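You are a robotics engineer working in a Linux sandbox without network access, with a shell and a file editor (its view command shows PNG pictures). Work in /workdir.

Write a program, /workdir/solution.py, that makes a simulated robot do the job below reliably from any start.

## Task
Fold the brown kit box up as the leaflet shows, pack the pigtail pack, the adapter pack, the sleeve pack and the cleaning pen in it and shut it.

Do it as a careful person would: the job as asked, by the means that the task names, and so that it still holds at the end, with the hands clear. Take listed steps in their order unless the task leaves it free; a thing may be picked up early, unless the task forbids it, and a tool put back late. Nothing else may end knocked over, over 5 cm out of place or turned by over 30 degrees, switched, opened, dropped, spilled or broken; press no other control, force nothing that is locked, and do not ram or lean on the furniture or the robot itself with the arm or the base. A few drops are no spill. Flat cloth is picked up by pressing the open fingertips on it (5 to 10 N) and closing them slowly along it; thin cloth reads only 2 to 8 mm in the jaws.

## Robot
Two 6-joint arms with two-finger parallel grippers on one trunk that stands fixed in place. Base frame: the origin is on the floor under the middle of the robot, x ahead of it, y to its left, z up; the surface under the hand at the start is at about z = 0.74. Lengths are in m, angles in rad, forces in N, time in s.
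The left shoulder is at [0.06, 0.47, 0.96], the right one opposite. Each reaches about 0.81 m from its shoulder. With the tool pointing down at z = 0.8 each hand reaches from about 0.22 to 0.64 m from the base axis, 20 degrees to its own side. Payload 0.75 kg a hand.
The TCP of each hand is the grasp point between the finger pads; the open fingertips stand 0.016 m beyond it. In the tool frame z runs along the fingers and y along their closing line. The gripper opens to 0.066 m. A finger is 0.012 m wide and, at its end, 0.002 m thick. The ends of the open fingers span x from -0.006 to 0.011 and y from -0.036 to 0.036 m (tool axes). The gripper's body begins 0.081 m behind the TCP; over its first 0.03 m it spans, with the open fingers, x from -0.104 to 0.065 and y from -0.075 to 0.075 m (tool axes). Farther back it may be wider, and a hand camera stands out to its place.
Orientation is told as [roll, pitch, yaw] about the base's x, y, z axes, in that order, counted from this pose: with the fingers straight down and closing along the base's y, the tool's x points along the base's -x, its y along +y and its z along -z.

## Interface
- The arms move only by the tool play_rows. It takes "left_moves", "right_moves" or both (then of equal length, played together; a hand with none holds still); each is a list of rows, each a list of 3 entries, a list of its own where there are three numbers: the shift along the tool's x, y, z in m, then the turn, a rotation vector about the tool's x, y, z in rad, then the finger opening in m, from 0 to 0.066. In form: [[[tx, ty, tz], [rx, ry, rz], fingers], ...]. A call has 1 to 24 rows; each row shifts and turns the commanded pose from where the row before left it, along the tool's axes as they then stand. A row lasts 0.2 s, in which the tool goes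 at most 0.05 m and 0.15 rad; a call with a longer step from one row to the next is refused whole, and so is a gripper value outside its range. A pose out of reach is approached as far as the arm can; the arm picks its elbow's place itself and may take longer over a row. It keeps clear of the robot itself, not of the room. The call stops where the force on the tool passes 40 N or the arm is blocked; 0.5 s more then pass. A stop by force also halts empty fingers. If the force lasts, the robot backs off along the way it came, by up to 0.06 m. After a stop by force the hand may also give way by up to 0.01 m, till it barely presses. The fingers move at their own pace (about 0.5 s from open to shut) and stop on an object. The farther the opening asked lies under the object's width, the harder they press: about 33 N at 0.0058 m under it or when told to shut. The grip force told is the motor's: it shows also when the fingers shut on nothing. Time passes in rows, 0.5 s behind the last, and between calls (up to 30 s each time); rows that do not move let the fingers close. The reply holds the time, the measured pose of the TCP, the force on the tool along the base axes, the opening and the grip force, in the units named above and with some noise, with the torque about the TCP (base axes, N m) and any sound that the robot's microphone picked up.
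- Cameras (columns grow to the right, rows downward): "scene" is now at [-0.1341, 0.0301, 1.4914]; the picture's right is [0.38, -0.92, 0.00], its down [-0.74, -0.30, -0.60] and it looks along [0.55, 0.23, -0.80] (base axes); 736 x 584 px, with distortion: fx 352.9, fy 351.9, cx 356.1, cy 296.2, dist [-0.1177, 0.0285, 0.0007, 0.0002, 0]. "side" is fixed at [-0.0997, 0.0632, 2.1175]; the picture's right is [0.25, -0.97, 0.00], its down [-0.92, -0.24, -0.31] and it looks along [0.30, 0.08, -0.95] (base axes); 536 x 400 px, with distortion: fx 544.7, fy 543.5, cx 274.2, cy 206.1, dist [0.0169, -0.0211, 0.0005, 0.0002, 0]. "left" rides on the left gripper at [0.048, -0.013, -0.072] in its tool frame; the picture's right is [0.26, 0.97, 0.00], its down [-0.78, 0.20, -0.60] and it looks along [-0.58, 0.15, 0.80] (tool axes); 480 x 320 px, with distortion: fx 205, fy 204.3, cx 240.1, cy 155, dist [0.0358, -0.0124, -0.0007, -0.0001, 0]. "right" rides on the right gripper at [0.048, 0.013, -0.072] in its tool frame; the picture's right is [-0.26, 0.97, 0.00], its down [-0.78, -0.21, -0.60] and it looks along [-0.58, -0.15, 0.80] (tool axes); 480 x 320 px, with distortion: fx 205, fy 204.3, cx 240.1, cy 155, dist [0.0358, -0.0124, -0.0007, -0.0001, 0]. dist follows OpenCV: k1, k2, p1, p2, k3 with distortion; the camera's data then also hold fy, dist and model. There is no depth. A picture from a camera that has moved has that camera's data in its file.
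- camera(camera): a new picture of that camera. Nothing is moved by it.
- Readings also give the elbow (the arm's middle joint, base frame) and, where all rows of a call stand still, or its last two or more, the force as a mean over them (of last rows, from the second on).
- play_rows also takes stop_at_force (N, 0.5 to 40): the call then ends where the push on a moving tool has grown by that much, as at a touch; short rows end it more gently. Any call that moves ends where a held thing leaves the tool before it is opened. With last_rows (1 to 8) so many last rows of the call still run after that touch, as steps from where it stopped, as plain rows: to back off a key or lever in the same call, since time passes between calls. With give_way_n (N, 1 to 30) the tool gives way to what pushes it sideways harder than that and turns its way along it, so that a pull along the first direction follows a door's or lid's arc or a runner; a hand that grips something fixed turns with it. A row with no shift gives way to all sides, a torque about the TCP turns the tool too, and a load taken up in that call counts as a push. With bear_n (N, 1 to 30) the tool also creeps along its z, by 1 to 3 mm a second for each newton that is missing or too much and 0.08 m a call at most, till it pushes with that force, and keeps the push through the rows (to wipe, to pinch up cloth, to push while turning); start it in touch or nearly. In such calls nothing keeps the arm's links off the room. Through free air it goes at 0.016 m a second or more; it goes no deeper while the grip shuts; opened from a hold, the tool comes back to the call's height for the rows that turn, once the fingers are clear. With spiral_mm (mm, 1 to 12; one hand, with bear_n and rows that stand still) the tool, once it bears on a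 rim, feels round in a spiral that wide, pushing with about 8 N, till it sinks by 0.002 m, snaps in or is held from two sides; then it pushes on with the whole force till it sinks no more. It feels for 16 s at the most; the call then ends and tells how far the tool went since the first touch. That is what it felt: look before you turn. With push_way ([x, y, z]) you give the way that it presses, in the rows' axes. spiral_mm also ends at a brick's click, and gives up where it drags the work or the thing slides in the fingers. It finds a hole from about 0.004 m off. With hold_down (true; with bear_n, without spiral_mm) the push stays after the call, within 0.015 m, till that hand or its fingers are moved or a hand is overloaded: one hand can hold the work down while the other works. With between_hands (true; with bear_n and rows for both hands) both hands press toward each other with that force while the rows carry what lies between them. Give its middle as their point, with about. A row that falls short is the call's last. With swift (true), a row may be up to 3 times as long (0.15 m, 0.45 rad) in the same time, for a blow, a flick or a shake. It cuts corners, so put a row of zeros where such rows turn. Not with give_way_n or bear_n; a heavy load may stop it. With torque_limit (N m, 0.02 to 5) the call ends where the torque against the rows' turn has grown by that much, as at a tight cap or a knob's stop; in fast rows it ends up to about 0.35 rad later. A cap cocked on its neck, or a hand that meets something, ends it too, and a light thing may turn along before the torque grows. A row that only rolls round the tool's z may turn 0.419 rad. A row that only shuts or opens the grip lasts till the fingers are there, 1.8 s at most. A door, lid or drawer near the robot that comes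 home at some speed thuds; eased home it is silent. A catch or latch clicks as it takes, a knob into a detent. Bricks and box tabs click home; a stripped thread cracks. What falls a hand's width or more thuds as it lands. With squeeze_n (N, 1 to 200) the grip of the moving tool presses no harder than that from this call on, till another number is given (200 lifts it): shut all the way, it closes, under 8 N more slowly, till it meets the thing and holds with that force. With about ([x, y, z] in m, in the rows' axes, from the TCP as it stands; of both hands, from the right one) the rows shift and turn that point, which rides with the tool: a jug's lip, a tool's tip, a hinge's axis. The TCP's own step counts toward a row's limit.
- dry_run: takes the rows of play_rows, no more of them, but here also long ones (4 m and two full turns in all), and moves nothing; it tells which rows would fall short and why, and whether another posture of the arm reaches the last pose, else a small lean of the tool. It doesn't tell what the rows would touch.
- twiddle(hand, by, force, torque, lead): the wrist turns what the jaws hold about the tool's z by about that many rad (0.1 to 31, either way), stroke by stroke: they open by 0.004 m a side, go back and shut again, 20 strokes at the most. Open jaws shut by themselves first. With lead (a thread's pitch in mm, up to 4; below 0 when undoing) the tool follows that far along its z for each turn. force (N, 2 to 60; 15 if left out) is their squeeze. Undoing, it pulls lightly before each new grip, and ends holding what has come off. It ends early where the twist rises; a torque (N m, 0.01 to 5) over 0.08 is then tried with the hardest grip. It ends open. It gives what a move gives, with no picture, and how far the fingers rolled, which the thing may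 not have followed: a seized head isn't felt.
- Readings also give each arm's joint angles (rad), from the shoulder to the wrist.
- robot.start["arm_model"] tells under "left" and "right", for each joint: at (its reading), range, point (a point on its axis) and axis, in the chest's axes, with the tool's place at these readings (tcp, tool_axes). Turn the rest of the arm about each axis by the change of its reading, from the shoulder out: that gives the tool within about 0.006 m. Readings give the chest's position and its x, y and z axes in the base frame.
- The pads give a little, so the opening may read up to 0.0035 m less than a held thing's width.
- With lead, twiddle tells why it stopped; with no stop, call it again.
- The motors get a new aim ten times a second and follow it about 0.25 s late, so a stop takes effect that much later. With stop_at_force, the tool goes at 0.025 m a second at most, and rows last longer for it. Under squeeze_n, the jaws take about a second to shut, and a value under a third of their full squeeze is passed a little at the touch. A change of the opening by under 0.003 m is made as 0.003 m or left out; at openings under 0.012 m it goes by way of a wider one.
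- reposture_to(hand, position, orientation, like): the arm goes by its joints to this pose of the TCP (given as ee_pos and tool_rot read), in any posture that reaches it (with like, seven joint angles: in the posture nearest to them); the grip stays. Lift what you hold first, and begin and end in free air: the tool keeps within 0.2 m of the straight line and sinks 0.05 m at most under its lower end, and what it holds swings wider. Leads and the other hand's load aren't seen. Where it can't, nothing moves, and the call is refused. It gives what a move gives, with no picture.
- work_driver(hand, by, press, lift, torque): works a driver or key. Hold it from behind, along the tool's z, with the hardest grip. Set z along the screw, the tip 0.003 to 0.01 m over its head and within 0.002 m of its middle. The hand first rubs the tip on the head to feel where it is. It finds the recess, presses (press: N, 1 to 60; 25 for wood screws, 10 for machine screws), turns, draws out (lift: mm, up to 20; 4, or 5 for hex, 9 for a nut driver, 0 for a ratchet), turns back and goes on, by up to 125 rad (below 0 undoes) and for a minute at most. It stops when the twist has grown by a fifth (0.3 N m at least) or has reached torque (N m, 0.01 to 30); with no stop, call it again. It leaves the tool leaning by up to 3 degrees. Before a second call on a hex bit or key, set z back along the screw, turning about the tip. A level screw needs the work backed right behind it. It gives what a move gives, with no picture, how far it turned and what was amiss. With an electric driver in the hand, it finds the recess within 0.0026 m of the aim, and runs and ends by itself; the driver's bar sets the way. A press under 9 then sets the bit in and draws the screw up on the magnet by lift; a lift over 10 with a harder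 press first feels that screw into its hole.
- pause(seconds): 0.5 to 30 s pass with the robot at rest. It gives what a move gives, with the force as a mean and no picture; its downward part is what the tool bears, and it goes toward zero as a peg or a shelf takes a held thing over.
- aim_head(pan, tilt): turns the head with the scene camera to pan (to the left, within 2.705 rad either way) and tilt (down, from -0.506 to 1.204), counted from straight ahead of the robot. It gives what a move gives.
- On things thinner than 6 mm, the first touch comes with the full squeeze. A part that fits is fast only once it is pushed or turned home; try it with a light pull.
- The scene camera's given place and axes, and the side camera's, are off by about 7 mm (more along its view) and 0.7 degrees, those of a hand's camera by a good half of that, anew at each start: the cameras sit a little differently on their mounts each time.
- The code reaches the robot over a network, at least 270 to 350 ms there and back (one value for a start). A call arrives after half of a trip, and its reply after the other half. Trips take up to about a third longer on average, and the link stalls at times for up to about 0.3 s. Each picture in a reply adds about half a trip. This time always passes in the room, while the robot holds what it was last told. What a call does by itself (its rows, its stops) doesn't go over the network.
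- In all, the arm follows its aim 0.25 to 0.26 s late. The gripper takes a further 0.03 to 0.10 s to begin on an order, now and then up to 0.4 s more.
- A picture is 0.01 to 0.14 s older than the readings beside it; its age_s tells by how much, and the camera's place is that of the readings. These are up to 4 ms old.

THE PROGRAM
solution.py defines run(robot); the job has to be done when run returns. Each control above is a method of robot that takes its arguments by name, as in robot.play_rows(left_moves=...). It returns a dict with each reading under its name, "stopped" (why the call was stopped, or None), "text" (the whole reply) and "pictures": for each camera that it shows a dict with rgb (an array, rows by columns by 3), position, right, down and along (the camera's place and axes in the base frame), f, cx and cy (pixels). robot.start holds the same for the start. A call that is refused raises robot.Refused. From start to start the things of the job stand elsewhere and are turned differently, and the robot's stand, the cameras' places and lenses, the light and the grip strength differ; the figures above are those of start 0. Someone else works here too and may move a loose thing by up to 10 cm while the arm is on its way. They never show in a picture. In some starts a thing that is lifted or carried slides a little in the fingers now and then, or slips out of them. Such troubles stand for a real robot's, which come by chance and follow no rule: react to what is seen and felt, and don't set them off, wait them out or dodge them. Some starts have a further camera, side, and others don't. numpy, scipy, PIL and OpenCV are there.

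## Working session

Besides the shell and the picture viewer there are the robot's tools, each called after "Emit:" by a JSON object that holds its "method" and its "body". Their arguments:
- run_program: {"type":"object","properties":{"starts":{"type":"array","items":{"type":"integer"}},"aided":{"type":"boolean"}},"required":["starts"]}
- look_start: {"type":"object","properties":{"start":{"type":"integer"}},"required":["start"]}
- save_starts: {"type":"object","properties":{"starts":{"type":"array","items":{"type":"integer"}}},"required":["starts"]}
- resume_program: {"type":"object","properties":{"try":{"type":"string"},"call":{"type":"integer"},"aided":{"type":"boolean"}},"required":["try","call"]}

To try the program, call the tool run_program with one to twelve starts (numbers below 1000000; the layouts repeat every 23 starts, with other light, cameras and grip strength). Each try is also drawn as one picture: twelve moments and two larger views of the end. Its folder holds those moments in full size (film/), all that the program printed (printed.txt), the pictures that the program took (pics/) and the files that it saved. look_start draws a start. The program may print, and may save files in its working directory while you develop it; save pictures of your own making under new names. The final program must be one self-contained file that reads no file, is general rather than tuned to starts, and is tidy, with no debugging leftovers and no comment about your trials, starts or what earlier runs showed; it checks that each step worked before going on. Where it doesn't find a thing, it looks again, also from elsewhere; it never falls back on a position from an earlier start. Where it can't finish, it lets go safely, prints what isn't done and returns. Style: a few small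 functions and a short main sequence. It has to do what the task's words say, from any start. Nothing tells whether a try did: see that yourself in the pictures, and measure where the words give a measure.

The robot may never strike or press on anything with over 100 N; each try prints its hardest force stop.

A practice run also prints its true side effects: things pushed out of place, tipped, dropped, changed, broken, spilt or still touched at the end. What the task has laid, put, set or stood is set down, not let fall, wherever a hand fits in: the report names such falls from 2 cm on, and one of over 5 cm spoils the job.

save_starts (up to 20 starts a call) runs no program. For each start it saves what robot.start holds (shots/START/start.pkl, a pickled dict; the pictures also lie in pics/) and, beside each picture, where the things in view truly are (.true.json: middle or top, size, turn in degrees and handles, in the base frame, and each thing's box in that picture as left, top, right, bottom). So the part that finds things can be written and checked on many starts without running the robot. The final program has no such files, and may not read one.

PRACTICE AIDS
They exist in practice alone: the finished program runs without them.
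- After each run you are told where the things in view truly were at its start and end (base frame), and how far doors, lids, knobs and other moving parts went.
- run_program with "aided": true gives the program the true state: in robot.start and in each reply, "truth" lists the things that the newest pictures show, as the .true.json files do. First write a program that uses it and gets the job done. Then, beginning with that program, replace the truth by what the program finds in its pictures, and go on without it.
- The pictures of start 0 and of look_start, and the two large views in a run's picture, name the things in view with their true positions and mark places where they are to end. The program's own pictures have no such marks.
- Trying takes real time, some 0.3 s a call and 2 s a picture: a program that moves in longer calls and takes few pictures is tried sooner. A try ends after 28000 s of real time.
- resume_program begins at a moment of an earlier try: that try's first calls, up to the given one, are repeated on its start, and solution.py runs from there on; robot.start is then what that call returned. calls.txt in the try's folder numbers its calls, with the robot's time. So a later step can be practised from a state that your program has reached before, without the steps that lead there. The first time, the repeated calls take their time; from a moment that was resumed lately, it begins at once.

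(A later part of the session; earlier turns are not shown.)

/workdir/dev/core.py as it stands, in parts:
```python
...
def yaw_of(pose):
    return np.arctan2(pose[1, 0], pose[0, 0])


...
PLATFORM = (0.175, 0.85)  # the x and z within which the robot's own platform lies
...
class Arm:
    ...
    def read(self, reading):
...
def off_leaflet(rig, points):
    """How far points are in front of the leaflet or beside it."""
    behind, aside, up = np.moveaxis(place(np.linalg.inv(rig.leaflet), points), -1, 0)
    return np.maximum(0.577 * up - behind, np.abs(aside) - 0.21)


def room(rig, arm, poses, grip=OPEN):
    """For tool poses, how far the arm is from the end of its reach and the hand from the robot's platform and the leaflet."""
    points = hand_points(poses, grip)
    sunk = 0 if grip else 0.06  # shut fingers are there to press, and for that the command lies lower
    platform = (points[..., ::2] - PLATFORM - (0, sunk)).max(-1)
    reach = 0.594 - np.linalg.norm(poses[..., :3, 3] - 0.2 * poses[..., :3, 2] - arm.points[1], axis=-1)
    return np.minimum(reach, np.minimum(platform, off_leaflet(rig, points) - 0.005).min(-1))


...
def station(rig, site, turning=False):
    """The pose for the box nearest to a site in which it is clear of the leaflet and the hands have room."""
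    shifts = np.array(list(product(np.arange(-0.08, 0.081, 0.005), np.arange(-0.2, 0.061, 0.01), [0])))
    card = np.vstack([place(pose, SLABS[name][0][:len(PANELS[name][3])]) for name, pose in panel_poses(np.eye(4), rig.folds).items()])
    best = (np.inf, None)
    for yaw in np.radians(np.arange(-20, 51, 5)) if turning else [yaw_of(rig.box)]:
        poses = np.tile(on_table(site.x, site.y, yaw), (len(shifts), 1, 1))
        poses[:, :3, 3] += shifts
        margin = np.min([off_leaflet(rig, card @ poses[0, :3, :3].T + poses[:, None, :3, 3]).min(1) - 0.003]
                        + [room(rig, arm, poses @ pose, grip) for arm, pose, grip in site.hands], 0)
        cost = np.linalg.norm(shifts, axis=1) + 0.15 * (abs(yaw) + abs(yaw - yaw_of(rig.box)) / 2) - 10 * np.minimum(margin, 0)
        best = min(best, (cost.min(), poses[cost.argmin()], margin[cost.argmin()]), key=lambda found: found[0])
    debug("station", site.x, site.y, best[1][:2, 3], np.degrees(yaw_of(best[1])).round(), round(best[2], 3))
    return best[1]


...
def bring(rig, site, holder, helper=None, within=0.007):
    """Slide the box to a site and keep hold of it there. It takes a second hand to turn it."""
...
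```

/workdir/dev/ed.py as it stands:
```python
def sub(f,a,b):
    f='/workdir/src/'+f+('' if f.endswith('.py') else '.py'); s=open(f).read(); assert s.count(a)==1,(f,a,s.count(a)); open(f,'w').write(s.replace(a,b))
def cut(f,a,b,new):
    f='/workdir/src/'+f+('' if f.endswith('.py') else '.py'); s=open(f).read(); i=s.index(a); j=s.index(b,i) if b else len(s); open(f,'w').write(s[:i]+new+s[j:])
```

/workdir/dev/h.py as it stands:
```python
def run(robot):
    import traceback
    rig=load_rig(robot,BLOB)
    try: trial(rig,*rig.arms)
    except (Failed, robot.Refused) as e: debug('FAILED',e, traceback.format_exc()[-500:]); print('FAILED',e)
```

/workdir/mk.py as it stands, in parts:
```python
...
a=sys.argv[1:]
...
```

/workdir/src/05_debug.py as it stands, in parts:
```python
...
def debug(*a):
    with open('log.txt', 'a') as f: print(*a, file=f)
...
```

```bash
cd /workdir; cat src/60_fold.py src/65_front.py src/75_close.py
```

```text
# ---------------------------------------------------------------- folding a panel that lies flat

def crease_frame(box, name, along=0):
    """The frame on the table under a flat panel's hinge, with x across the panel."""
    _, point, bearing, _ = PANELS[name]
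    return box @ frame(turn(Z * np.radians(bearing)), np.r_[point, 0] / 1000) @ frame(position=Y * along / 1000)


def sprung_back(angle):
    """The angle that a crease keeps after it was bent to an angle."""
    return 0.57 * (angle - 11)


def finger(base, attitude, x, z, lean=5, push=(0, 0, 0), grip=56, outer=1):
    """The mark for the outer (or the inner) fingertip at a point of a crease's frame, leant from an attitude toward the hinge."""
    rotation = turn(Y * np.radians(lean)) @ attitude
    return pushing(spot(base, (x, 0, z), rotation, outer * grip / 2 * np.sign(rotation[0, 1])), base, push, grip / 1000)


def stroke(rig, arm, base, attitude, lean, width, angle, force, push):
    """Bear on a panel's edge with one finger and carry it up without a halt. Tells whether the finger still feels it."""
    mark, outside = partial(finger, base, attitude, lean=lean), arm.goal
    seat = [mark(width, -0.5, push=(-part * force, 0, -3)) for part in (0, 1)]
    work(rig, arm, [Mark(frame(position=-0.0125 * Z) @ outside, -3 * Z), *seat], 4, wait=1)
    shift = np.clip(1000 * (place(arm.pose, Z * TIP) - place(arm.goal, Z * TIP)) @ base[:3, 0] + 1.5, -10, 0)
    snap(rig, 'seated gf %.1f shift %.1f' % (arm.grip_force, shift), arm, base, ())
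    arc = np.linspace(0, angle, angle // 4)[1:]
    work(rig, arm, [mark(width * cos(a) + shift, width * sin(a), push=(-np.interp(a, (22, 36), (force, push)), 0, 0)) for a in arc], 8)
    kept = arm.grip_force > 0.6
    snap(rig, 'lifted gf %.1f' % arm.grip_force, arm, base, ())
    work(rig, arm, [mark(width * cos(angle) + shift, width * sin(angle)), frame(position=Z * (width * sin(angle) - 12) / 1000) @ outside, outside], 10)
    return kept


def lift(rig, arm, name, width, attitude, along=0, angle=44, lean=5, clear=9, push=6):
    """Lift a panel's edge so that its crease sets a little; the other hand holds the box down."""
    for force in (9.2, 11, 12, 12, 14, 14):
        brace(rig, other(rig, arm), crease_frame(rig.box, name))
        locate(rig)
        base = crease_frame(rig.box, name, along)
        hop(rig, arm, finger(base, attitude, width + clear, 12, lean).pose, 0.056)
        if stroke(rig, arm, base, attitude, lean, width, angle, force, push):
            return snap(rig, 'set', arm, base)
        rig.go(arm, raised(arm.goal, 85))
        locate(rig)
        bring(rig, rig.site, rig.holder, within=0.014)
    raise Failed(f"the {name} could not be lifted")


def push_over(rig, arm, base, width, attitude, angle, leans):
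    """Get a finger under a lifted panel and push it round its hinge. Tells whether the finger felt it when about upright."""
    mark = partial(finger, base, attitude)

    def under(a, force=3):
        radius = width - min(0.3 * a, 11)
        x, z = radius * cos(a) + 1.5 * sin(a), 1.5 + radius * sin(a) - 1.5 * cos(a)
        push = -force * sin(a) - np.interp(a, (30, 60), (6, 0)) * (force > 0), 0, force * cos(a) * (a > 10)
        return mark(x, max(z, 3), np.interp(a, (0, angle), leans), push)

    angles = np.linspace(0, angle, angle // 8)
    arc, upright = [under(a) for a in angles], np.sum(angles + leans[1] < 125)
    work(rig, arm, [mark(width + 10, 3, leans[0]), mark(width, 2, leans[0], (0, 0, -2))] + arc[:upright], 8, wait=1)
    felt = arm.grip_force > 0.35
    snap(rig, 'upright gf %.1f' % arm.grip_force, arm, base, ())
    if felt:
        work(rig, arm, arc[upright:] + [under(angle, 9)] * (angle > 160), 8, wait=1)
    snap(rig, 'folded gf %.1f' % arm.grip_force, arm, base)
    start = angle if felt else angles[upright - 1]
    work(rig, arm, [under(a, 0) for a in np.linspace(start, 0.5 * angle, 6)] + [mark(width * cos(0.5 * angle) + 22, width - 8, leans[0])], 12)
    return felt


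def fold(rig, name, width, spin, angle, along=(0, 0), roll=0, leans=(8, 8)):
    """Lift a flat panel with the left hand at one place along its crease, and push it over at another."""
    def pushed():
        return push_over(rig, rig.left, crease_frame(rig.box, name, along[1]), width, tool(spin, roll, -spin), angle, leans)

    ajar = name in rig.folds
    if ajar:
        hop(rig, rig.left, finger(crease_frame(rig.box, name, along[1]), tool(spin), width + 10, 12).pose, 0.056)
    if not (ajar and pushed()):
        lift(rig, rig.left, name, width, tool(spin), along[0])
        rig.folds[name] = 20
        require(pushed(), f"the {name} slipped off the finger")
    rig.folds[name] = sprung_back(angle)
    aside(rig, rig.left)
    snap(rig, name, rig.left)


# ---------------------------------------------------------------- sides and ears

FRONT_END = Hold("right", (0, -178, 6), tool(-10, 38, 80), 16)
FLOOR_FRONT = Hold("right", (0, -72, 6), tool(-10, 38, 80))
BACK_WALL = Hold("left", (70, 120, 6), tool(0, 20, -90), 14)
LID = Hold("left", (0, 230, 6), tool(0, 25, -90), 14)


def side_site(rig, end):
    s = ENDS[end]
    edge = finger(crease_frame(np.eye(4), end + " side", 20 * s), tool(90 * s), 61, 0).pose
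    return Site(0.372 - 0.027 * s, 0.195, [(rig.left, edge, 0.056), FLOOR_FRONT.on(rig)])


def place_blank(rig):
    bring(rig, side_site(rig, "far"), FRONT_END, BACK_WALL)


def raise_side(rig, end):
    s = ENDS[end]
    bring(rig, side_site(rig, end), FLOOR_FRONT, LID)
    fold(rig, end + " side", 53.2, 90 * s, 132, (-20 * s, 20 * s))


def fold_ear(rig, arm, sx, sy, angle):
    """Sweep an ear round with one finger, then squeeze it toward its side so that it stays in."""
    def behind(a, upright, gap, grip):
        up, inward = np.array([sx * cos(upright), 0, sin(upright)]), np.array([-sx * sin(upright), 0, cos(upright)])
        way, back = cos(a) * sy * Y + sin(a) * inward, sin(a) * sy * Y - cos(a) * inward
        point = np.array([sx * 91.5, sy * 88.2, 1.5]) + 26 * up + 35 * way + gap * back
        return Mark(spot(rig.box, point, tool(sx * sy * min(a * 2 / 3, 90)), sy * grip / 2), grip=grip / 1000)

    hop(rig, arm, behind(0, 72, 33, 66).pose, OPEN)
    stages = np.array([(0, 72, 16, 66), (90, 72, 9, 62), (135, 78, 4, 40), (150, 86, 3, 26), (168, 90, 2, 13)])
    sweep = [behind(a, *(np.interp(a, stages[:, 0], s) for s in stages.T[1:])) for a in np.linspace(0, angle, angle // 11)]
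    rig.move({arm: sweep}, 0.009, wait=1)
    snap(rig, 'ear', arm)
    work(rig, arm, [sweep[-3], raised(sweep[-3].pose, 70)], 8)


def ear_shows(rig, view, name):
    """Whether an ear's top edge draws a line over the floor, as it does once the ear is folded in."""
    edge = np.array([(143, y, 1.5) for y in range(105, 128, 2)]) * (*np.sign(PANELS[name][1]), 1) / 1000
    light, contrasts = np.log(view.colour.sum(2) + 30), []
    for angle in range(50, 106, 3):
        pixels = view.project(place(panel_poses(rig.box, {**rig.folds, name: angle})[name], edge))
        across = np.arange(-2, 2.1, 0.5)[:, None] * unit(pixels[-1] - pixels[0])[::-1] * (1, -1)
        contrasts.append(np.median(np.ptp(sample(light, pixels[:, None] + across), axis=1)))
    debug('   ear', name, round(max(contrasts), 2))
    return max(contrasts) > 0.35


def fold_ears(rig):
    reach = [(rig.left, spot(np.eye(4), (x, -90, 20), tool()), OPEN) for x in (-131, 131)]
    bring(rig, Site(0.36, 0.195, [FRONT_END.on(rig), *reach]), FRONT_END, LID)
    ears = {f"{end} {part} ear": angle for part, angle in (("front", 122), ("back", 170)) for end in ENDS}
    for name, angle in ears.items():
        locate(rig)
        fold_ear(rig, rig.left, *np.sign(PANELS[name][1]), angle)
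        rig.folds[name] = sprung_back(angle)
    withdraw(rig)
    snap(rig, 'ears', rig.left)
    locate(rig)
    view = rig.look()
    require(all(ear_shows(rig, view, name) for name in ears), "an ear is not folded in")


# ---------------------------------------------------------------- the front wall

FLOOR = Hold("left", (0, 10, 6), tool(0, 30, -90))
TRAY = {"near side": 90, "far side": 90, "near front ear": 90, "far front ear": 90, "front wall": 90, "wall top": 90, "inner wall": 90}


def front_site(rig):
    edge = finger(crease_frame(np.eye(4), "wall top"), tool(90), 66, 0).pose
    return Site(0.36, 0.19, [(rig.right, edge, 0.056), FLOOR.on(rig)])


def lift_inner_wall(rig):
    """Lift the inner wall till it stays ajar; the three panels in a row give way, so it takes a firm push."""
    for push in (7, 10, 12):
        bring(rig, front_site(rig), FLOOR, within=0.012)
        lift(rig, rig.right, "wall top", 57, tool(90), angle=48, push=push)
        rig.go(rig.right, finger(crease_frame(rig.box, "wall top"), tool(90), 80, 25, 52))
        locate(rig, {"wall top": 10}, {"wall top": 35})
        if rig.folds["wall top"] > 7:
            return
    raise Failed("the inner wall does not stay lifted")


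def bend_root(rig):
    """Reach under the lifted inner wall and push its root over."""
    right = rig.right
    mark = partial(finger, crease_frame(rig.box, "wall top", -15), tool(90), lean=52)

    def at_root(a, force):
        radius = np.interp(a, (30, 115), (18, 23))
        return mark(radius * cos(a), radius * sin(a), push=(-force * sin(a), 0, force * cos(a)))

    work(rig, right, [mark(66, 4), mark(40, 4), mark(22, 7)], 8)
    snap(rig, 'under gf %.1f' % right.grip_force, right, mark.args[0])
    work(rig, right, [at_root(a, 9) for a in range(30, 101, 10)], 4, wait=1)
    snap(rig, 'root gf %.1f' % right.grip_force, right, mark.args[0])
    work(rig, right, [at_root(100, 0), mark(15, 22), mark(60, 25)], 8)


def crease_wall_top(rig):
    """Lift the inner wall and push it over close to its root, so that the narrow wall top takes the fold."""
    left, right = rig.arms
    lift_inner_wall(rig)
    let_go(rig, left)
    rig.go(left, spot(rig.box, (20, -126, 16), tool(0, 42, -90)))
    press(rig, left, spot(rig.box, (20, -126, 5), tool(0, 42, -90)), 20)
    bend_root(rig)
    aside(rig, right)
    snap(rig, 'creased', left)
    locate(rig, *({"wall top": angle} for angle in (10, 35, 60)))
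    require(rig.folds["wall top"] > 45, "the wall top is not creased")


def pin(rig, x=1.5, z=47, grip=13, push=(0, 0, 0)):
    """The mark for the right hand with one finger outside the upright front wall and the other over its top."""
    return finger(crease_frame(rig.box, "front wall", -15), tool(90), x, z, 58, push, grip)


def front_angle(rig):
    """Look how far the front wall stands up."""
    locate(rig, *({"front wall": angle} for angle in (0, 22, 48)))
    return rig.folds["front wall"]


def raise_front(rig):
    """Push the front wall upright, open the fingers over its top and pin that in their V."""
    right = rig.right

    def mark(x, z, a=0):
        return finger(crease_frame(rig.box, "front wall", -15), tool(90), x, z, 50 + a / 11, (-a / 20, 0, 0), max(0, a - 56))

    if front_angle(rig) < 8:
        lift(rig, right, "front wall", 56, tool(90), -15, lean=30, clear=36)
    hop(rig, right, mark(95, 12).pose, 0, 100)
    require(front_angle(rig) >= 8, "the front wall does not stay lifted")
    arc = [mark(42 * cos(a) + 1.5 * sin(a), 1.5 + 42 * sin(a) - 1.5 * cos(a), a) for a in range(10, 91, 10)]
    work(rig, right, [mark(64, 4)] + arc, 8, wait=1)
    snap(rig, 'raised', right)
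    work(rig, right, [pin(rig, 1.5, 44, 22, (-3, 0, 0)), pin(rig, push=(-2, 0, -9))], 5, wait=1)
    snap(rig, 'pinned gf %.1f' % right.grip_force, right)
    require(right.width < 0.02 and right.grip_force > 1.5, "the front wall is not pinned")


def pinch_side(rig, end):
    """Stand a side upright between the fingers, so that its ear drops behind the front wall."""
    left = rig.left
    hop(rig, left, spot(rig.box, (ENDS[end] * 91.5, 30, 22), tool(90, 15, -90)), OPEN)
    work(rig, left, [Mark(left.goal, grip=0)], 4, wait=3)
    require(0.001 < left.width < 0.006, f"the {end} side is not between the fingers")
    set_grip(rig, left, 30)
    snap(rig, 'side', rig.right)


def roll_in(rig):
    """Roll the inner wall over the ears with one finger."""
    base = crease_frame(rig.box, "front wall", 45)

    def on_inner_wall(b, grip, force=3.5, gap=0):
        r = np.interp(b, (0, 60), (40, 44))
        x, z = -6.9 - r * cos(b) - (1.5 + gap) * sin(b), 54.5 - r * sin(b) + (1.5 + gap) * cos(b)
        return finger(base, tool(90), x, z, np.interp(b, (0, 60), (-30, -22)), (force * sin(b), 0, -force * cos(b) - 1), grip, -1)

    hop(rig, rig.left, on_inner_wall(0, 58, 0, 20).pose, 0.058, 100)
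    work(rig, rig.left, [on_inner_wall(b, 58) for b in (0, 15, 30, 45)] + [on_inner_wall(64, 44)], 6)
    snap(rig, '64', rig.left, base)


def squeeze_wall(rig):
    """Squeeze the double wall shut; where its tabs stick on the floor, lifting it a little frees them."""
    left, pose = rig.left, rig.left.pose
    for up in (-2, 4, 8):
        work(rig, left, [Mark(pose, up * Z, 0.01)], 3, wait=3)
        debug('   squeezed', up, left.width, left.grip_force)
        if left.width < 0.02:
            break
    work(rig, left, [Mark(pose, -3 * Z)], 3)
    require(left.width < 0.02, "the inner wall does not go in")
    work(rig, left, [Mark(left.pose, -4 * Z, left.width)], 3, wait=1)
    rig.box = rig.box @ frame(position=Y * (place(np.linalg.solve(rig.box, left.pose), Z * TIP)[1] + 0.0905))
    snap(rig, 'eased gf %.1f' % left.grip_force, left)


def click_in(rig):
    """Hold the double wall shut with the left hand and press its top with the right, till the tabs click into the floor."""
    right = rig.right
    for force in (20, 24, 24):
        work(rig, right, [pin(rig), pin(rig, 7, 50, 26)], 5)
        squeeze_wall(rig)
        work(rig, right, [pin(rig, grip=20, push=(-3, 0, 0)), pin(rig, push=(-3, 0, -force))], 5, wait=2)
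        snap(rig, 'pressed', right)
        if "click" in rig.heard:
            return
    raise Failed("the tabs did not click into the floor")


def lock_front(rig):
    """Raise the front wall, roll the inner wall in and press its tabs into the floor."""
    bring(rig, front_site(rig), FLOOR, within=0.012)
    raise_front(rig)
    for end in ENDS:
        pinch_side(rig, end)
    roll_in(rig)
    click_in(rig)
    withdraw(rig)
    snap(rig, 'rolled', rig.left)
    rig.folds.update(TRAY)
    locate(rig, {"front wall": 90}, {"front wall": 50})
    require(rig.folds["front wall"] > 75, "the front wall does not stay up")
    rig.folds.update(TRAY)


# ---------------------------------------------------------------- the lid

WALL_TOP = Hold("right", (0, -89, 57), tool(0, 35, 90), 15)
BEHIND = spot(np.eye(4), (-30, 385, 16), tool(0, 52, -90))


def on_lid(x, y=208):
    return Hold("right", (x, y, 6), tool(70, 35, 80))


def fold_flap(rig):
    """Crease the flap only so far that it stays springy: it is what keeps the lid shut."""
    site = Site(0.36, -0.11, [on_lid(0, 200).on(rig)])
    bring(rig, site, LID, WALL_TOP)
    aside(rig, rig.left)
    bring(rig, site, on_lid(0, 200))
    fold(rig, "flap", 44.2, -90, 115, leans=(25, 45))


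def fold_wing(rig, end):
    """Fold a wing flat onto the lid, so that it springs back no further than upright."""
    s = ENDS[end]
    edge = finger(crease_frame(np.eye(4), end + " wing", 10 * s), tool(90 * s), 51, 0).pose
    bring(rig, Site(0.374 - 0.014 * s, -0.11, [(rig.left, edge, 0.056), on_lid(-35 * s).on(rig)]), on_lid(-35 * s))
    fold(rig, end + " wing", 43.2, 90 * s, 178, (10 * s, 22 * s), 30)


def on_panel(name, point, back, lid, flap=0):
    """Where a point of the flat blank is when the back wall, the lid and the flap stand at some angles."""
    return 1000 * place(panel_poses(np.eye(4), {"back wall": back, "lid": lid, "flap": flap})[name], np.divide(point, 1000))


def on_wing(back):
    """The tool's pose on the box for holding the near wing when the back wall stands at an angle."""
    rotation = turn(X * np.radians(back)) @ turn(Y * np.radians(10)) @ tool(-90, np.interp(back, (0, 40), (-15, 20)) - back, 90)
    return spot(np.eye(4), on_panel("lid", (-83.5, 245, 22), back, 0), rotation)


def lift_lid(rig):
    """Take the lid by its near wing and raise it with the back wall, so that it stays ajar of the table."""
    left = rig.left
    bring(rig, Site(0.375, -0.11, [(left, on_wing(0), 0.04), WALL_TOP.on(rig)]), WALL_TOP, LID)
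    hop(rig, left, rig.box @ on_wing(0), 0.04, 100)
    set_grip(rig, left, 0, 8)
    snap(rig, 'pinched', left)
    require(left.width > 0.001, "the wing is not between the fingers")
    work(rig, left, [rig.box @ on_wing(back) for back in (5, 10, 20, 30, 40, 50, 60, 66, 50, 40, 30, 20)], 12, wait=1)
    set_grip(rig, left, 30)
    rig.go(left, backed(left.goal, 0.06))
    hop(rig, left, rig.box @ BEHIND, 0, 140)
    locate(rig, {"back wall": 15})
    snap(rig, 'behind', left)
    require(rig.folds["back wall"] > 7, "the lid does not stay raised")


def lid_angle(rig):
    """Look how far the lid has come over: 0 when it lies flat, 180 when it is shut."""
    guesses = ((90, 90, 90), (85, 70, 60), (85, 52, 45), (65, 45, 60), (42, 32, 60), (15, 0, 60))
    locate(rig, *(dict(zip(("back wall", "lid", "flap"), guess)) for guess in guesses))
    return rig.folds["back wall"] + rig.folds["lid"]


def swing_lid(rig):
    """Get under the lid and push it over the tray, which the other hand holds down till the flap comes near."""
    left, right = rig.arms
    low = tool(0, 44, 90)

    def behind_lid(t, force=1.5, gap=2):
        back = min(0.88 * t, 90)
        point = on_panel("lid", (-35, 289.5, -gap - 24 * np.tan(np.radians(max(0, 60 - t)))), back, t - back)
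        rotation = tool(0, np.interp(t, (30, 70, 130, 160), (52, 60, 58, 50)), -90)
        return pushing(spot(rig.box, point, rotation), rig.box, force * np.array([0, -sin(t), cos(t)]))

    if not right.push.any():
        lid_angle(rig)
        hop(rig, left, rig.box @ BEHIND, 0, 140)
        hop(rig, right, spot(rig.box, (0, -160, 90), low), 0)
    let_go(rig, right)
    if rig.folds["back wall"] + rig.folds["lid"] < 135:
        work(rig, right, [spot(rig.box, (0, -89, 68), low)], 8)
        press(rig, right, spot(rig.box, (0, -89, 58), low), 9)
    work(rig, left, [spot(rig.box, (-30, 305, 16), tool(0, 52, -90))] + [behind_lid(t) for t in (25, 35, 45, *range(60, 141, 10), 147)], 12, wait=1)
    snap(rig, '147', left)
    if right.push.any():
        let_go(rig, right)
        work(rig, right, [spot(rig.box, (0, -110, 76), low), spot(rig.box, (0, -160, 90), low)], 8)
    work(rig, left, [behind_lid(153), behind_lid(158)], 10, wait=1)
    rig.folds["back wall"] = 90
    locate(rig, {"lid": 67, "flap": 60})
    snap(rig, '158', left)
    rig.go(right, spot(rig.box, (25, -160, 150), tool(0, 25, 90)), frame(position=(0, -0.01, 0.03)) @ straddle(rig, 68, 55).pose, grip=straddle(rig, 68, 55).grip)
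    work(rig, right, [straddle(rig, 69, 55)], 6, wait=1)
    snap(rig, 'on flap', right)
    work(rig, left, [behind_lid(158, 0), behind_lid(158, 0, 25)], 8)


def straddle(rig, lid, flap, down=30):
    """The mark with one finger on the lid and the other on its flap."""
    on_top, in_front = on_panel("lid", (25, 292, -1), 90, lid), on_panel("flap", (25, 318.3 + down, -1), 90, lid, flap)
    _, ahead, up = on_top - in_front
    return Mark(spot(rig.box, (on_top + in_front) / 2, tool(0, np.degrees(np.arctan2(up, ahead)), 90)), grip=np.hypot(ahead, up) / 1000)


def insert_flap(rig):
    """Bend the flap in and lower it behind the front wall; if it lands on the wall, the hand is held up and bends it further."""
    right = rig.right
    for bend in (118, 130, 130):
        for stage in ((70, 72), (71, 95), (72, bend), (76, bend - 3), (80, bend - 12, 22)):
            work(rig, right, [straddle(rig, *stage)], 4, wait=1)
        held_up = 1000 * (right.pose - right.goal)[2, 3] + right.force[2]
        snap(rig, 'in %.1f' % held_up, right)
        if held_up < 10:
            return
    raise Failed("the flap does not go in")


def tuck(rig):
    """Put the flap in and press the lid home, with the other hand behind the back wall."""
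    left, right = rig.arms
    rear = tool(90, 35, -90)

    def on_top(lid, lean, grip, force=2):
        return pushing(spot(rig.box, on_panel("lid", (25, 292, -1), 90, lid), tool(0, lean, 90), grip / 2), rig.box, (0, 0, -force), grip / 1000)

    rig.go(left, frame(position=0.09 * rig.box[:3, 1]) @ left.goal, spot(rig.box, (20, 125, 110), rear), spot(rig.box, (20, 118, 45), rear), grip=0.06)
    work(rig, left, [spot(rig.box, (20, 102, 42), rear)], 6, wait=1)
    snap(rig, 'backed', left)
    insert_flap(rig)
    for mark in (on_top(81, 25, 42), on_top(84, 10, 42), on_top(87, 0, 40), on_top(90, 0, 36), on_top(90, 0, 36, 8)):
        work(rig, right, [mark], 4, wait=1)
    snap(rig, 'home', right)
    work(rig, right, [right.goal, raised(right.goal, 70)], 5)
    aside(rig, right)
    work(rig, left, [spot(rig.box, (20, 125, 45), rear)], 10)
    aside(rig, left)


def shut(rig):
    swing_lid(rig)
    tuck(rig)
    snap(rig, 'shut', rig.left)
    require(lid_angle(rig) > 171, "the lid does not stay shut")
```

```bash
cd /workdir; cat src/10_geom.py src/50_survey.py src/70_pack.py; cat dev/lay.json | head -c 200
```

```text
import re
from contextlib import suppress
from functools import partial
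from itertools import product
from typing import NamedTuple

import cv2
import numpy as np
from scipy.ndimage import map_coordinates
from scipy.optimize import least_squares
from scipy.spatial.transform import Rotation

TABLE = 0.74
CARD = 0.003
OPEN = 0.066
TIP = 0.017  # from the TCP to the fingertips
X, Y, Z = np.eye(3)


class Failed(Exception):
    """A step that did not work."""


def require(condition, fault):
    if not condition:
        raise Failed(fault)


# ---------------------------------------------------------------- geometry

def turn(vector):
    return cv2.Rodrigues(np.asarray(vector, float))[0]


def turn_of(rotation):
    return Rotation.from_matrix(rotation).as_rotvec()


def frame(rotation=np.eye(3), position=(0, 0, 0)):
    pose = np.eye(4)
    pose[:3, :3], pose[:3, 3] = rotation, position
    return pose


def nudge(six):
    """The pose of a rotation vector and a shift."""
    return frame(turn(six[:3]), six[3:])


def between(a, b):
    """Rotation vector and shift from pose a to pose b, in the axes of a."""
    step = np.linalg.solve(a, b)
    return np.r_[turn_of(step[:3, :3]), step[:3, 3]]


def hinge(axis, point, angle):
    rotation = turn(np.asarray(axis) * angle)
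    return frame(rotation, point - rotation @ point)


def on_table(x, y, yaw):
    return frame(turn(Z * yaw), (x, y, TABLE))


def yaw_of(pose):
    return np.arctan2(pose[1, 0], pose[0, 0])


def place(pose, points):
    return np.asarray(points) @ pose[:3, :3].T + pose[:3, 3]


def unit(v):
    return v / (np.linalg.norm(v, axis=-1, keepdims=True) + 1e-12)


def cos(degrees):
    return np.cos(np.radians(degrees))


def sin(degrees):
    return np.sin(np.radians(degrees))


def heading(degrees):
    return np.array([cos(degrees), sin(degrees), 0])


def tool(spin=0, lean=0, toward=0):
    """Fingers down, spun about the vertical, then leant so that they point toward a bearing (degrees)."""
    leaning = turn(np.cross(heading(toward), Z) * np.radians(lean))
    return leaning @ turn(Z * np.radians(spin)) @ np.diag([-1.0, 1, -1])


def tip_at(point, rotation, side=0.0):
    """The tool pose that puts the fingertips (or a point aside of them along tool y) at a point."""
    return frame(rotation, np.asarray(point) - rotation @ (0, side, TIP))


# ---------------------------------------------------------------- survey

def parked(arm):
    side = 1 if arm.name == "left" else -1
    return frame(tool(-30 * side), (0.26, 0.36 * side, 1.08))


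def park(rig):
    for arm in rig.arms:
        arm.grip = OPEN
    rig.move({arm: [parked(arm)] for arm in rig.arms})


def survey_poses(arm, box):
    """Tool poses from which a hand sees much of the blank."""
    x = np.clip(box[0, 3], 0.33, 0.38)
    if arm.name == "left":
        y = np.clip(box[1, 3], 0.1, 0.22)
        spots = [(-0.06, 0.1, 0.93, 0, 10, 180), (-0.07, -0.04, 0.87, 0, 0, 0), (0, 0.04, 0.85, -80, 0, 0),
                 (0.01, -0.02, 0.85, -100, 15, 180), (0, -0.03, 0.88, 20, 25, -90), (0.02, -0.06, 0.86, 75, 20, -60)]
    else:
        y = np.clip(box[1, 3], 0.0, 0.14)
        spots = [(-0.06, -0.12, 0.93, 20, 10, 120), (-0.07, -0.09, 0.87, 0, 15, 70), (0, -0.2, 0.86, 80, 5, 90),
                 (0, -0.14, 0.83, 100, 25, 70), (0.01, -0.1, 0.87, 40, 25, 110), (0.01, -0.08, 0.86, -60, 30, 65)]
    return [frame(tool(*spot[3:]), (x + spot[0], y + spot[1], spot[2])) for spot in spots]


def find_blank(rig):
    """Look for the blank and the leaflet, if need be with the head turned elsewhere."""
    for pan, tilt in ((0.1, 0.95), (0.35, 0.85), (-0.15, 1.05)):
        rig.note(rig.robot.aim_head(pan=pan, tilt=tilt))
        with suppress(Failed):
            locate(rig, turns=range(-70, 71, 2))
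            view = rig.look()
            rig.leaflet = find_leaflet(view)
            return view
    raise Failed("the blank or the leaflet was not found")


def survey(rig):
    """Find the blank and calibrate both arms on it; it has to lie still meanwhile."""
    park(rig)
    for _ in range(3):
        head, views = find_blank(rig), []
        for arm in rig.arms:
            for pose in survey_poses(arm, rig.box):
                rig.go(arm, pose, wait=1)
                views.append(rig.look(arm))
                arm.learn()
            rig.go(arm, frame(tool(), parked(arm)[:3, 3] * (1, 0.7, 0.95)), parked(arm))
        keep("survey", (head, views, rig.box, rig.arms))
        if locate(rig) < 0.003 and calibrate(rig, head, views):
            return find_blank(rig)
    raise Failed("the arms could not be calibrated")


# ---------------------------------------------------------------- packing

SLOTS = {"pigtail pack": (-36, -30), "adapter pack": (-38, 51), "sleeve pack": (40, -30), "cleaning pen": (10, 28)}


def sight_items(rig, names, arm=None):
    """How well each of some items fits beside the box in a new picture, and its pose."""
    view = rig.look(arm)
    return Plan(view, clutter(rig, view)).find(names)


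def loose(rig):
    return [name for name in ITEMS if name not in rig.packed]


def find_items(rig):
    """Look for the loose items with the head, and from several places with a hand for those that the head doesn't see."""
    for arm in rig.arms:
        aside(rig, arm)
    found = sight_items(rig, loose(rig))
    hidden = [name for name, (score, _) in found.items() if score < 0.3]
    for x, y, spin in ((0.27, -0.15, 180), (0.27, -0.28, 150), (0.27, 0, -170), (0.4, -0.15, 180), (0.4, -0.3, 150)):
        if any(found[name][0] < 0.45 for name in hidden):
            rig.go(rig.right, frame(tool(spin, 15, spin + 180), (x, y, 0.96)), wait=1)
            closer = sight_items(rig, loose(rig), rig.right)
            found.update({name: closer[name] for name in hidden if closer[name][0] > found[name][0]})
    rig.items = {name: pose for name, (score, pose) in found.items() if score > 0.15}
    debug('items', {n[:3]: p.round(3) for n, p in rig.items.items()})


def plan_carry(rig, name, targets):
    """The best way to take an item to one of some poses: the arm, the opening, the grasp on the item and the pose at the end."""
    item, ways = on_table(*rig.items[name]), []
    for arm, target, spin, lean, tilt, along, gap in product(rig.arms, targets, (0, 180), (20, -20, 0, 27, -27), (0, 9, -9), (0, 0.015, -0.015), (0.02, 0.01)):
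        grip = min(ITEMS[name][1] / 1000 + gap, OPEN)
        grasp = tip_at((along, 0, 0.006), tool(spin, lean))
        tilted = hinge(X, Z * 0.006, np.radians(tilt)) @ grasp
        fingers = place(item, [(along + x, s * (grip / 2 + 0.01), 0) for s in (-1, 1) for x in (-0.008, 0.008)])
        margin = min(room(rig, arm, np.array([item @ tilted, target @ grasp]), grip).min(), off_items(rig, fingers, name).min() + 0.006)
        if margin > 0:
            cost = abs(between(item, target)[2]) / 1000 - min(margin, 0.01) + abs(tilt) / 3000 + abs(along) / 5 + abs(lean) / 30000 - gap / 5 + 0.002 * (arm is rig.left)
            ways.append((cost, arm, grip, tilted, target @ grasp))
    for _, arm, grip, grasp, end in sorted(ways, key=lambda way: way[0]):
        postures = [arm.posture(pose) for pose in (item @ grasp, end)]
        if all(q is not None and abs(q[5]) < 2.7 for q in postures):
            return arm, grip, grasp, end
    return None


def holds(arm, name):
    return -0.006 < arm.width - ITEMS[name][1] / 1000 < 0.004


def pick(rig, name, targets):
    """Grip an item after a close look; gives the arm and the pose in which it sets the item on a target, or None."""
    for _ in range(3):
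        way, before = plan_carry(rig, name, targets), rig.items[name]
        if way is None:
            return None
        arm, grip, grasp, end = way
        aside(rig, other(rig, arm))
        hop(rig, arm, backed(on_table(*before) @ grasp, 0.075), grip, 110)
        score, rig.items[name] = sight_items(rig, loose(rig), arm)[name]
        if score < 0.15:
            return None
        moved = between(on_table(*before), on_table(*rig.items[name]))
        rig.items[name][2] = before[2] + (moved[2] + np.pi / 2) % np.pi - np.pi / 2
        if np.linalg.norm(moved[3:]) < 0.015 and abs(rig.items[name][2] - before[2]) < 0.25:
            start = on_table(*rig.items[name]) @ grasp
            if rig.move({arm: [backed(start, 0.03), start]}, 0.015, wait=1):
                snap(rig, 'at item', arm, on_table(*rig.items[name]))
                set_grip(rig, arm, 0, 12)
                snap(rig, 'gripped', arm, on_table(*rig.items[name]))
                if holds(arm, name):
                    return arm, end
            return release(rig, arm, grip)


def carry(rig, name, targets):
    """Pick an item up and set it down at one of some poses, or back if the box is moved meanwhile. Tells whether it is in the tray."""
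    picked = pick(rig, name, targets)
    if picked is None:
        return False
    (arm, end), start = picked, picked[0].goal
    over = rig.move({arm: [raised(start, 85), raised(end, 85)]}, 0.025)
    if holds(arm, name):
        way = [raised(end, 25), end] if over and locate(rig) < 0.012 else [raised(start, 85), raised(start, 25), start]
        rig.move({arm: way}, 0.012, wait=1)
    snap(rig, 'put', arm)
    inside = np.abs(between(rig.box, arm.pose)[3:5]).max() < 0.085
    release(rig, arm, ITEMS[name][1] / 1000 + 0.008)
    return inside


def slots(rig, name):
    return [rig.box @ frame(turn(Z * yaw), np.r_[SLOTS[name], 3] / 1000) for yaw in (np.pi / 2, -np.pi / 2)]


def draw_nearer(rig, name):
    """Press on an item that no grasp reaches and draw it a little toward where the hands reach well."""
    top = np.r_[rig.items[name][:2], TABLE + ITEMS[name][2] / 1000 + 0.002]
    ends = [top + 0.05 * heading(bearing) for bearing in range(0, 360, 15)]
    end = min(ends, key=lambda end: np.linalg.norm(end[:2] - (0.38, -0.13)) - min(off_items(rig, end, name), 0.04) / 2)
    arm = rig.right if reaching(rig, rig.right, (top, end)) is not None else rig.left
    rotation = reaching(rig, arm, (top, end))
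    if rotation is None:
        raise Failed(f"the {name} is out of reach")
    aside(rig, other(rig, arm))
    hop(rig, arm, tip_at(top + 0.015 * Z, rotation), 0)
    press(rig, arm, tip_at(top, rotation), 7)
    lead = 7 * (0.4 * unit(end - top) - Z)
    rig.move({arm: [Mark(tip_at(top, rotation), lead), Mark(tip_at(end, rotation), lead)]}, 0.008, wait=1)
    snap(rig, 'drawn', arm)
    aside(rig, arm)


def move_item(rig, name, targets):
    """Bring an item to one of some poses, or else nearer. Tells whether it is in the tray."""
    if plan_carry(rig, name, targets) is None:
        return draw_nearer(rig, name)
    return carry(rig, name, targets)


def outline(name, poses):
    """Points round an item that lies at each x, y and yaw."""
    half = np.add(ITEMS[name][:2], (40 * (name == "cleaning pen"), 0)) / 2000
    rim = np.array([(x * half[0], y * half[1], 0) for x, y in product((-1, 0, 1), repeat=2)])
    return np.array([place(on_table(*pose), rim) for pose in np.reshape(poses, (-1, 3))])


def off_work(site, points):
    """How far points are from the room that the blank and the hands need at a site."""
    x, y, _ = np.moveaxis(place(np.linalg.inv(site), points), -1, 0)
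    return np.minimum(np.maximum(np.abs(x - 0.025) - 0.19, -0.17 - y), np.maximum(np.abs(x - 0.025) - 0.13, -0.265 - y))


def free_spots(rig, name, site, table):
    """Some poses for an item that are out of the way and on the table, whose known part is given as a polygon."""
    poses = np.array(list(product(np.arange(0.26, 0.56, 0.015), np.arange(-0.3, 0.1, 0.015), np.arange(4) * np.pi / 4)))
    points = outline(name, poses)
    inside = np.array([cv2.pointPolygonTest(table, (x, y), True) for x, y, _ in poses])
    margin = np.min([off_work(site, points).min(1) - 0.005, off_work(rig.box, points).min(1) + 0.05, off_items(rig, points, name).min(1) - 0.02,
                     off_leaflet(rig, points).min(1) - 0.03, inside + 0.035], 0)
    cost = np.linalg.norm(poses[:, :2] - (0.38, -0.13), axis=1) / 20 - np.minimum(margin, 0.012)
    return [on_table(*poses[k]) @ frame(turn(Z * half)) for k in np.argsort(cost)[:4] if margin[k] > -0.005 for half in (0, np.pi)]


def clear_table(rig):
    """Move the items that lie where the blank is to be folded."""
    site = station(rig, side_site(rig, "far"), True)
    find_items(rig)
    known = [place(rig.box, RIM), place(rig.leaflet, [(0, -0.2, 0), (0, 0.2, 0)])] + [outline(*item)[0] for item in rig.items.items()]
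    table = cv2.convexHull(np.vstack(known)[:, :2].astype(np.float32))
    for _ in range(8):
        blocking = sorted((off_work(site, outline(name, pose)).min(), name) for name, pose in rig.items.items())
        moves = [(name, spots) for gap, name in blocking if gap < 0 and (spots := free_spots(rig, name, site, table))]
        debug('blocking', [(round(g, 3), n) for g, n in blocking if g < 0], [(n, s[0][:2, 3]) for n, s in moves])
        if not moves:
            break
        move_item(rig, *moves[0])
        find_items(rig)
    aside(rig, rig.right)


def pack_one(rig):
    """Slide the tray to where the right hand reaches into it, and put the nearest item in."""
    site = Site(0.34, 0.07, [(rig.right, spot(np.eye(4), (0, 51, 9), tool(90, 20, 90)), OPEN)])
    locate(rig)
    if off_site(rig, site) > 0.02:
        aside(rig, rig.right)
        bring(rig, site, LID)
        rig.items = {}
    if not rig.items:
        find_items(rig)
    require(rig.items, "not found: " + ", ".join(loose(rig)))
    name = max(rig.items, key=lambda name: rig.items[name][1])
    if move_item(rig, name, slots(rig, name)):
        rig.packed.add(name)
        del rig.items[name]
    else:
        rig.items = {}


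def pack(rig):
    """Put the items in, and look that none is left on the table."""
    rig.items = {}
    for _ in range(14):
        if loose(rig):
            pack_one(rig)
    aside(rig, rig.right)
    things(rig)
    if not loose(rig):
        rig.packed -= {name for name, (score, _) in sight_items(rig, ITEMS).items() if score > 0.3}
    require(not loose(rig), "not packed: " + ", ".join(loose(rig)))
{"0": {"brown kit box": [0.378, 0.22, -21.0], "pigtail pack": [0.481, -0.012, -12.0], "adapter pack": [0.443, -0.103, 118.0], "sleeve pack": [0.244, -0.035, -13.0], "cleaning pen": [0.29, -0.108, 3.0]
```

```bash
cd /workdir; cat dev/fake.py | head -80; cat dev/t12.py; cat dev/ed.py; cat mk.py
```

```text
#!/usr/bin/env python3
"""fake.py layouts...: plan the whole job without a robot; tells the closest approach to joint limits, the other hand, the platform and the leaflet"""
import sys,os,json,time,numpy as np
sys.path.insert(0,'/workdir/dev'); import u
os.makedirs('/tmp/fake',exist_ok=True); os.chdir('/tmp/fake')
G={'__name__':'s'}; exec(compile(open('/workdir/solution.py').read(),'solution.py','exec'),G)
V='-v' in sys.argv; rows=[0]; seen={}
def balls(arm,q,g):
    pose,axes,pts=arm.chain(q+arm.offset); h=g*500; s=1 if arm.name=='right' else -1
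    B=[(0,k*(h+y),z,r) for k in(-1,1) for y,z,r in((2,14,3),(6,-2,7),(10,-18,11),(15,-36,16),(18,-58,20))]
    B+=[(x,y,-97,17) for y in(-60,-30,0,30,60) for x in(-12,12)]+[(-83,y,z,20) for y in(-5,5) for z in(-98,-108)]+[(-50,0,-110,15),(53,13*s,-78,14),(35,13*s,-95,10)]+[(0,0,z,34) for z in(-130,-165,-200)]
    B=np.array(B)/1000; P=G['place'](pose,B[:,:3]); w=G['place'](pose,(0,0,-.2))
    F=np.array([w+(pts[2]-w)*t for t in np.linspace(0,1,8)])
    return np.vstack([P,F]),np.r_[B[:,3],[.035]*8]
def where():
    f=sys._getframe(2); o=[]
    while f.f_code.co_name not in('run','<module>'): o.append(f.f_code.co_name+(':%d'%f.f_lineno if V else '')); f=f.f_back
    return '<'.join(n for n in o if n.split(':')[0] not in('go','work'))
def move(self,paths,step=0.035,wait=0,**o):
    plans={a:a.plan(m,step) for a,m in paths.items()}; n=max(map(len,plans.values())); worst=gap=plat=leaf=9
    for k in range(n):
        for arm,plan in plans.items():
            arm.sq=o.get("squeeze_n",getattr(arm,"sq",200)); q,p,g=plan[min(k,len(plan)-1)]
            arm.row(q,p,g); c=arm.solve(arm.command,q)
            worst=min(worst,-1 if c is None else (np.ptp(arm.limits,axis=1)/2-np.abs(c-arm.limits.mean(1))).min())
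            arm.q=arm.aim; arm.grip_force=5; arm.width=.056 if arm.grip==0 and getattr(arm,"sq",200)<10 else arm.grip
        if k%2 and k<n-1: continue
        (A,ra),(B,rb)=S=[balls(a,a.aim,a.width) for a in self.arms]
        gap=min(gap,(np.linalg.norm(A[:,None]-B,axis=2)-ra[:,None]-rb).min())
        for P,r in S:
            plat=min(plat,(np.hypot(np.maximum(P[:,0]-.16,0),np.maximum(P[:,2]-.83,0))-r).min())
            if self.leaflet is not None: leaf=min(leaf,(np.maximum(G['off_leaflet'](self,P)*.866,P[:,2]-1.0)-r).min())
    for tag,v,lim in(('LIMIT',worst,.005),('GAP',gap,.008),('PLATFORM',plat,.003),('LEAFLET',leaf,.003)):
        if v<lim: k=(tag,'+'.join(a.name[0] for a in plans),where()); seen[k]=min(seen.get(k,9),round(v,3))
    rows[0]+=n+wait+4; self.reply=dict(stopped=None,time_s=0,text=''); self.heard='click'
    return True
G['Rig'].move=move; G['Arm'].grip_force=5
for n in ('save_rig','snap','things','check'): G[n]=lambda *a,**k:None
G['locate']=lambda rig,*g,**k:(g and rig.folds.update(g[-1] if 'wall top' in g[0] else g[0])) or 0
G['holds']=G['require']=G['ear_shows']=lambda *a:True
G['Rig'].look=lambda *a:None
G['debug']=lambda *a:print(*a) if a[0] in('FAILED',) or V or a[0]=='station' and a[-1]<-.001 else None
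lay=json.load(open('/workdir/dev/lay.json')); leaf=json.load(open('/workdir/dev/leaf.json'))
G['sight_items']=lambda rig,names,arm=None:{n:(1,p.copy()) for n,p in world.items() if n not in rig.packed}
carry,press=G['carry'],G['press']
def carry2(rig,name,targets):
    way=G['plan_carry'](rig,name,targets); ok=carry(rig,name,targets); p=way[3]@np.linalg.inv(way[2]); world[name]=np.r_[p[:2,3],G['yaw_of'](p)]; told.append(name[:3]+way[0].name[0].upper()); return ok
G['carry']=carry2
draw=G['draw_nearer']
def draw2(rig,name):
    G['snap']=lambda rig,tag,arm,*a:tag=='drawn' and world[name].__setitem__(slice(0,2),G['place'](arm.goal,(0,0,.017))[:2]); draw(rig,name); G['snap']=lambda *a:None; told.append('draw-'+name[:3])
G['draw_nearer']=draw2
for s in [a for a in sys.argv[1:] if a.isdigit()]:
    class Robot:
        start=u.start(int(s)); Refused=KeyError
        def __getattr__(s,n): return lambda **k:{}
    rig=G['Rig'](Robot()); L=lay[s]; b=L['brown kit box']; rig.box=G['on_table'](b[0],b[1],np.radians(b[2])); rig.leaflet=G['on_table'](*leaf[s])
    world={n:np.array([p[0],p[1],np.radians(p[2])]) for n,p in L.items() if 'box' not in n}; rows[0]=0; seen={}; told=[]; t=time.time()
    G['park'](rig); seen={}
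    try:
        for name,step in list(G['STEPS'].items())[1:]: step(rig)
    except G['Failed'] as e: print('FAILED',name,e)
    print('layout',s,'about %d s'%(rows[0]*.2),*told,'(%.0f s)'%(time.time()-t))
    for k,v in seen.items(): print('   ',v,*k)
"""joint readings, aims and commands against their limits: t12.py RUN l|r t0 t1"""
import sys; sys.path.insert(0,'/workdir/dev')
from pv import *
d=glob.glob('/workdir/runs/%s*'%sys.argv[1])[0]; k='lr'.index(sys.argv[2])
A=C.Arm.__new__(C.Arm); A.__dict__.update(pickle.load(open(d+'/clear_table.pkl','rb'))['arms'][k])
print('limits',A.limits.T.round(2).tolist(),'offset',A.offset.round(3))
for m in recs(d+'/moves.pkl'):
    if float(sys.argv[3])<=m['t']<=float(sys.argv[4]):
        a=m['arms'][A.name]; c=A.solve(a['command'],a['q'])
        print('%.0f'%m['t'],'q',a['q'].round(2),'cmd',None if c is None else c.round(2),'bias',(1000*a['bias']).round(),'minx %.3f'%min((x for x,_,z in C.hand_points(a['command'],a['grip']) if z<.85),default=1),'REACH' if 'out of reach' in m['text'] else '')
def sub(f,a,b):
    f='/workdir/src/'+f+('' if f.endswith('.py') else '.py'); s=open(f).read(); assert s.count(a)==1,(f,a,s.count(a)); open(f,'w').write(s.replace(a,b))
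def cut(f,a,b,new):
    f='/workdir/src/'+f+('' if f.endswith('.py') else '.py'); s=open(f).read(); i=s.index(a); j=s.index(b,i) if b else len(s); open(f,'w').write(s[:i]+new+s[j:])
#!/usr/bin/env python3
"""mk.py [first [final [run]]]: a development build of solution.py that runs these steps, from the run's saved state; mk.py final: the clean build;
mk.py dev/eN.py run step: an experiment from a saved state"""
import sys,glob,base64,zlib,pickle,re
a=sys.argv[1:]
def records(f):
    out=[]; f=open(f,'rb')
    try:
        while 1: out.append(pickle.load(f))
    except EOFError: return out
def blob(runs,step): return '\nBLOB=%r\n'%','.join(one(*(r.split(':')+[step])[:2]) for r in runs.split(','))
def one(run,step):
    d=glob.glob('/workdir/runs/%s*'%run)[0]
    if step[0].isdigit():
        saved=[pickle.load(open(f,'rb')) for f in glob.glob(d+'/*.pkl') if not f.endswith(('moves.pkl','looks.pkl','survey.pkl'))]
        m=[m for m in records(d+'/moves.pkl') if m['t']<=float(step)+.05][-1]; t=m['t']
        saved=sorted((r for r in saved if r['rest']['reply']['time_s']<=t),key=lambda r:r['rest']['reply']['time_s'])
        r=saved[-1] if saved else pickle.loads(zlib.decompress(base64.b64decode(re.search(r"BLOB='(.*)'",open(d+'/solution.py').read()).group(1).split(',')[int(__import__('os').environ.get('K',0))])))
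        r['rest'].update(m.get('rest') or dict(box=m['box'],folds=records(d+'/looks.pkl')[-1]['folds'])); r['rest']['reply']['time_s']=t
        for arm in r['arms']:
            s=m['arms'][arm['name']]; arm.update({k:v for k,v in s.items() if k!='pose'})
            if 'bend' not in s: arm['width']=arm['grip']=float(re.search(arm['name']+'_grip_width: (.*)',m['text']).group(1))
    else: r=pickle.load(open(f'{d}/{step}.pkl','rb'))
    r['rest']['heard']=''; t=r['rest']['reply']['time_s']; r['rest']['reply']['pictures']={}
    print(d.split('/')[-1],[l.strip() for l in open(d+'/calls.txt') if ' %s s'%t in l][:2])
    return base64.b64encode(zlib.compress(pickle.dumps(r))).decode()
if a[:1]==['final']:
    s=''.join(open(f).read() for f in sorted(glob.glob('/workdir/src/[1-8]*.py')))
    s=re.sub(r'(?m)^( *)return snap\(.*\n',r'\1return\n',s)
    s=re.sub(r'(?m)^ *(snap|debug|keep|log|log_look|things|save_rig)\(.*\n','',s)
else:
    s=''.join(open(f).read() for f in sorted(glob.glob('/workdir/src/[0-8]*.py')))
    open('/workdir/dev/core.py','w').write(s)
    if a and a[0].endswith('.py'):
        s+=blob(a[1],a[2])+open('/workdir/dev/h.py').read()+open(a[0]).read()
    else:
        s+='\nFIRST,FINAL=%r,%r\n'%((a+['survey'])[0],a[1] if len(a)>1 else 'shut')+(blob(a[2],(a+[a[0]])[3]) if len(a)>2 else '')+open('/workdir/dev/go.py').read()
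open('/workdir/solution.py','w').write(s); compile(s,'s','exec')
```

```bash
cd /workdir/dev; python3 - <<'E'
from ed import *
sub('58_room',"platform = (points[..., ::2] - PLATFORM - (0, sunk)).max(-1)","platform = (points[..., ::2] - PLATFORM - (0.005, sunk)).max(-1)")
cut('58_room',"        margin = np.min([off_leaflet(rig, card","    debug(","""        clear = off_leaflet(rig, card @ poses[0, :3, :3].T + poses[:, None, :3, 3]).min(1)
        margin = np.min([room(rig, arm, poses @ pose, grip) for arm, pose, grip in site.hands], 0)
        cost = np.linalg.norm(shifts, axis=1) + 0.15 * (abs(yaw) + abs(yaw - yaw_of(rig.box)) / 2)
        cost += 12 * np.maximum(0.003 - clear, 0) + 6 * np.maximum(0.008 - margin, 0)
        best = min(best, (cost.min(), poses[cost.argmin()], margin[cost.argmin()]), key=lambda found: found[0])
""")
sub('60_fold',"bring(rig, rig.site, rig.holder, within=0.014)","bring(rig, rig.site, rig.holder, within=0.01)")
s=open('fake.py').read()
s=s.replace("worst=gap=plat=leaf=9","worst=gap=plat=leaf=sing=9")
s=s.replace("            arm.q=arm.aim;","            sing=min(sing,9 if c is None else abs(c[4]))\n            arm.q=arm.aim;")
s=s.replace("('LEAFLET',leaf,.003))","('LEAFLET',leaf,.003),('WRIST',sing,.3))")
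s=s.replace("a[0]=='station' and a[-1]<-.001","a[0]=='station' and a[-1]<.004")
open('fake.py','w').write(s)
E
cd ..; ./mk.py; nproc; for l in 20 1 7 5; do python3 dev/fake.py $l > /tmp/f$l.txt 2>&1 & done; wait; cat /tmp/f20.txt /tmp/f1.txt /tmp/f7.txt /tmp/f5.txt
```

```text
2
layout 20 about 769 s adaR cleR sleR adaR cleR pigR (20 s)
    0.293 WRIST r+l slide<bring<place_blank
    0.293 WRIST r let_go<hop<hold<bring<raise_side
    0.299 WRIST r let_go<release<withdraw<fold_ears
    0.173 WRIST l push_over<pushed<fold<fold_wing
layout 1 about 722 s adaR cleL sleR pigR (15 s)
    0.149 WRIST r hop<hold<bring<place_blank
    0.128 WRIST r press<hold<bring<place_blank
    0.141 WRIST r+l slide<bring<place_blank
    0.3 WRIST r let_go<hop<hold<bring<raise_side
    0.173 WRIST l push_over<pushed<fold<fold_wing
layout 7 about 729 s cleR sleR pigR cleR adaR (18 s)
    0.293 WRIST r+l slide<bring<place_blank
    0.293 WRIST r let_go<hop<hold<bring<raise_side
    0.261 WRIST r pick<carry<carry2<move_item<pack_one<pack
    0.261 WRIST r set_grip<pick<carry<carry2<move_item<pack_one<pack
    0.174 WRIST l push_over<pushed<fold<fold_wing
layout 5 about 715 s cleR pigR adaR sleR (16 s)
    0.281 WRIST r+l slide<bring<place_blank
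    0.293 WRIST r let_go<hop<hold<bring<raise_side
    0.173 WRIST l push_over<pushed<fold<fold_wing
```

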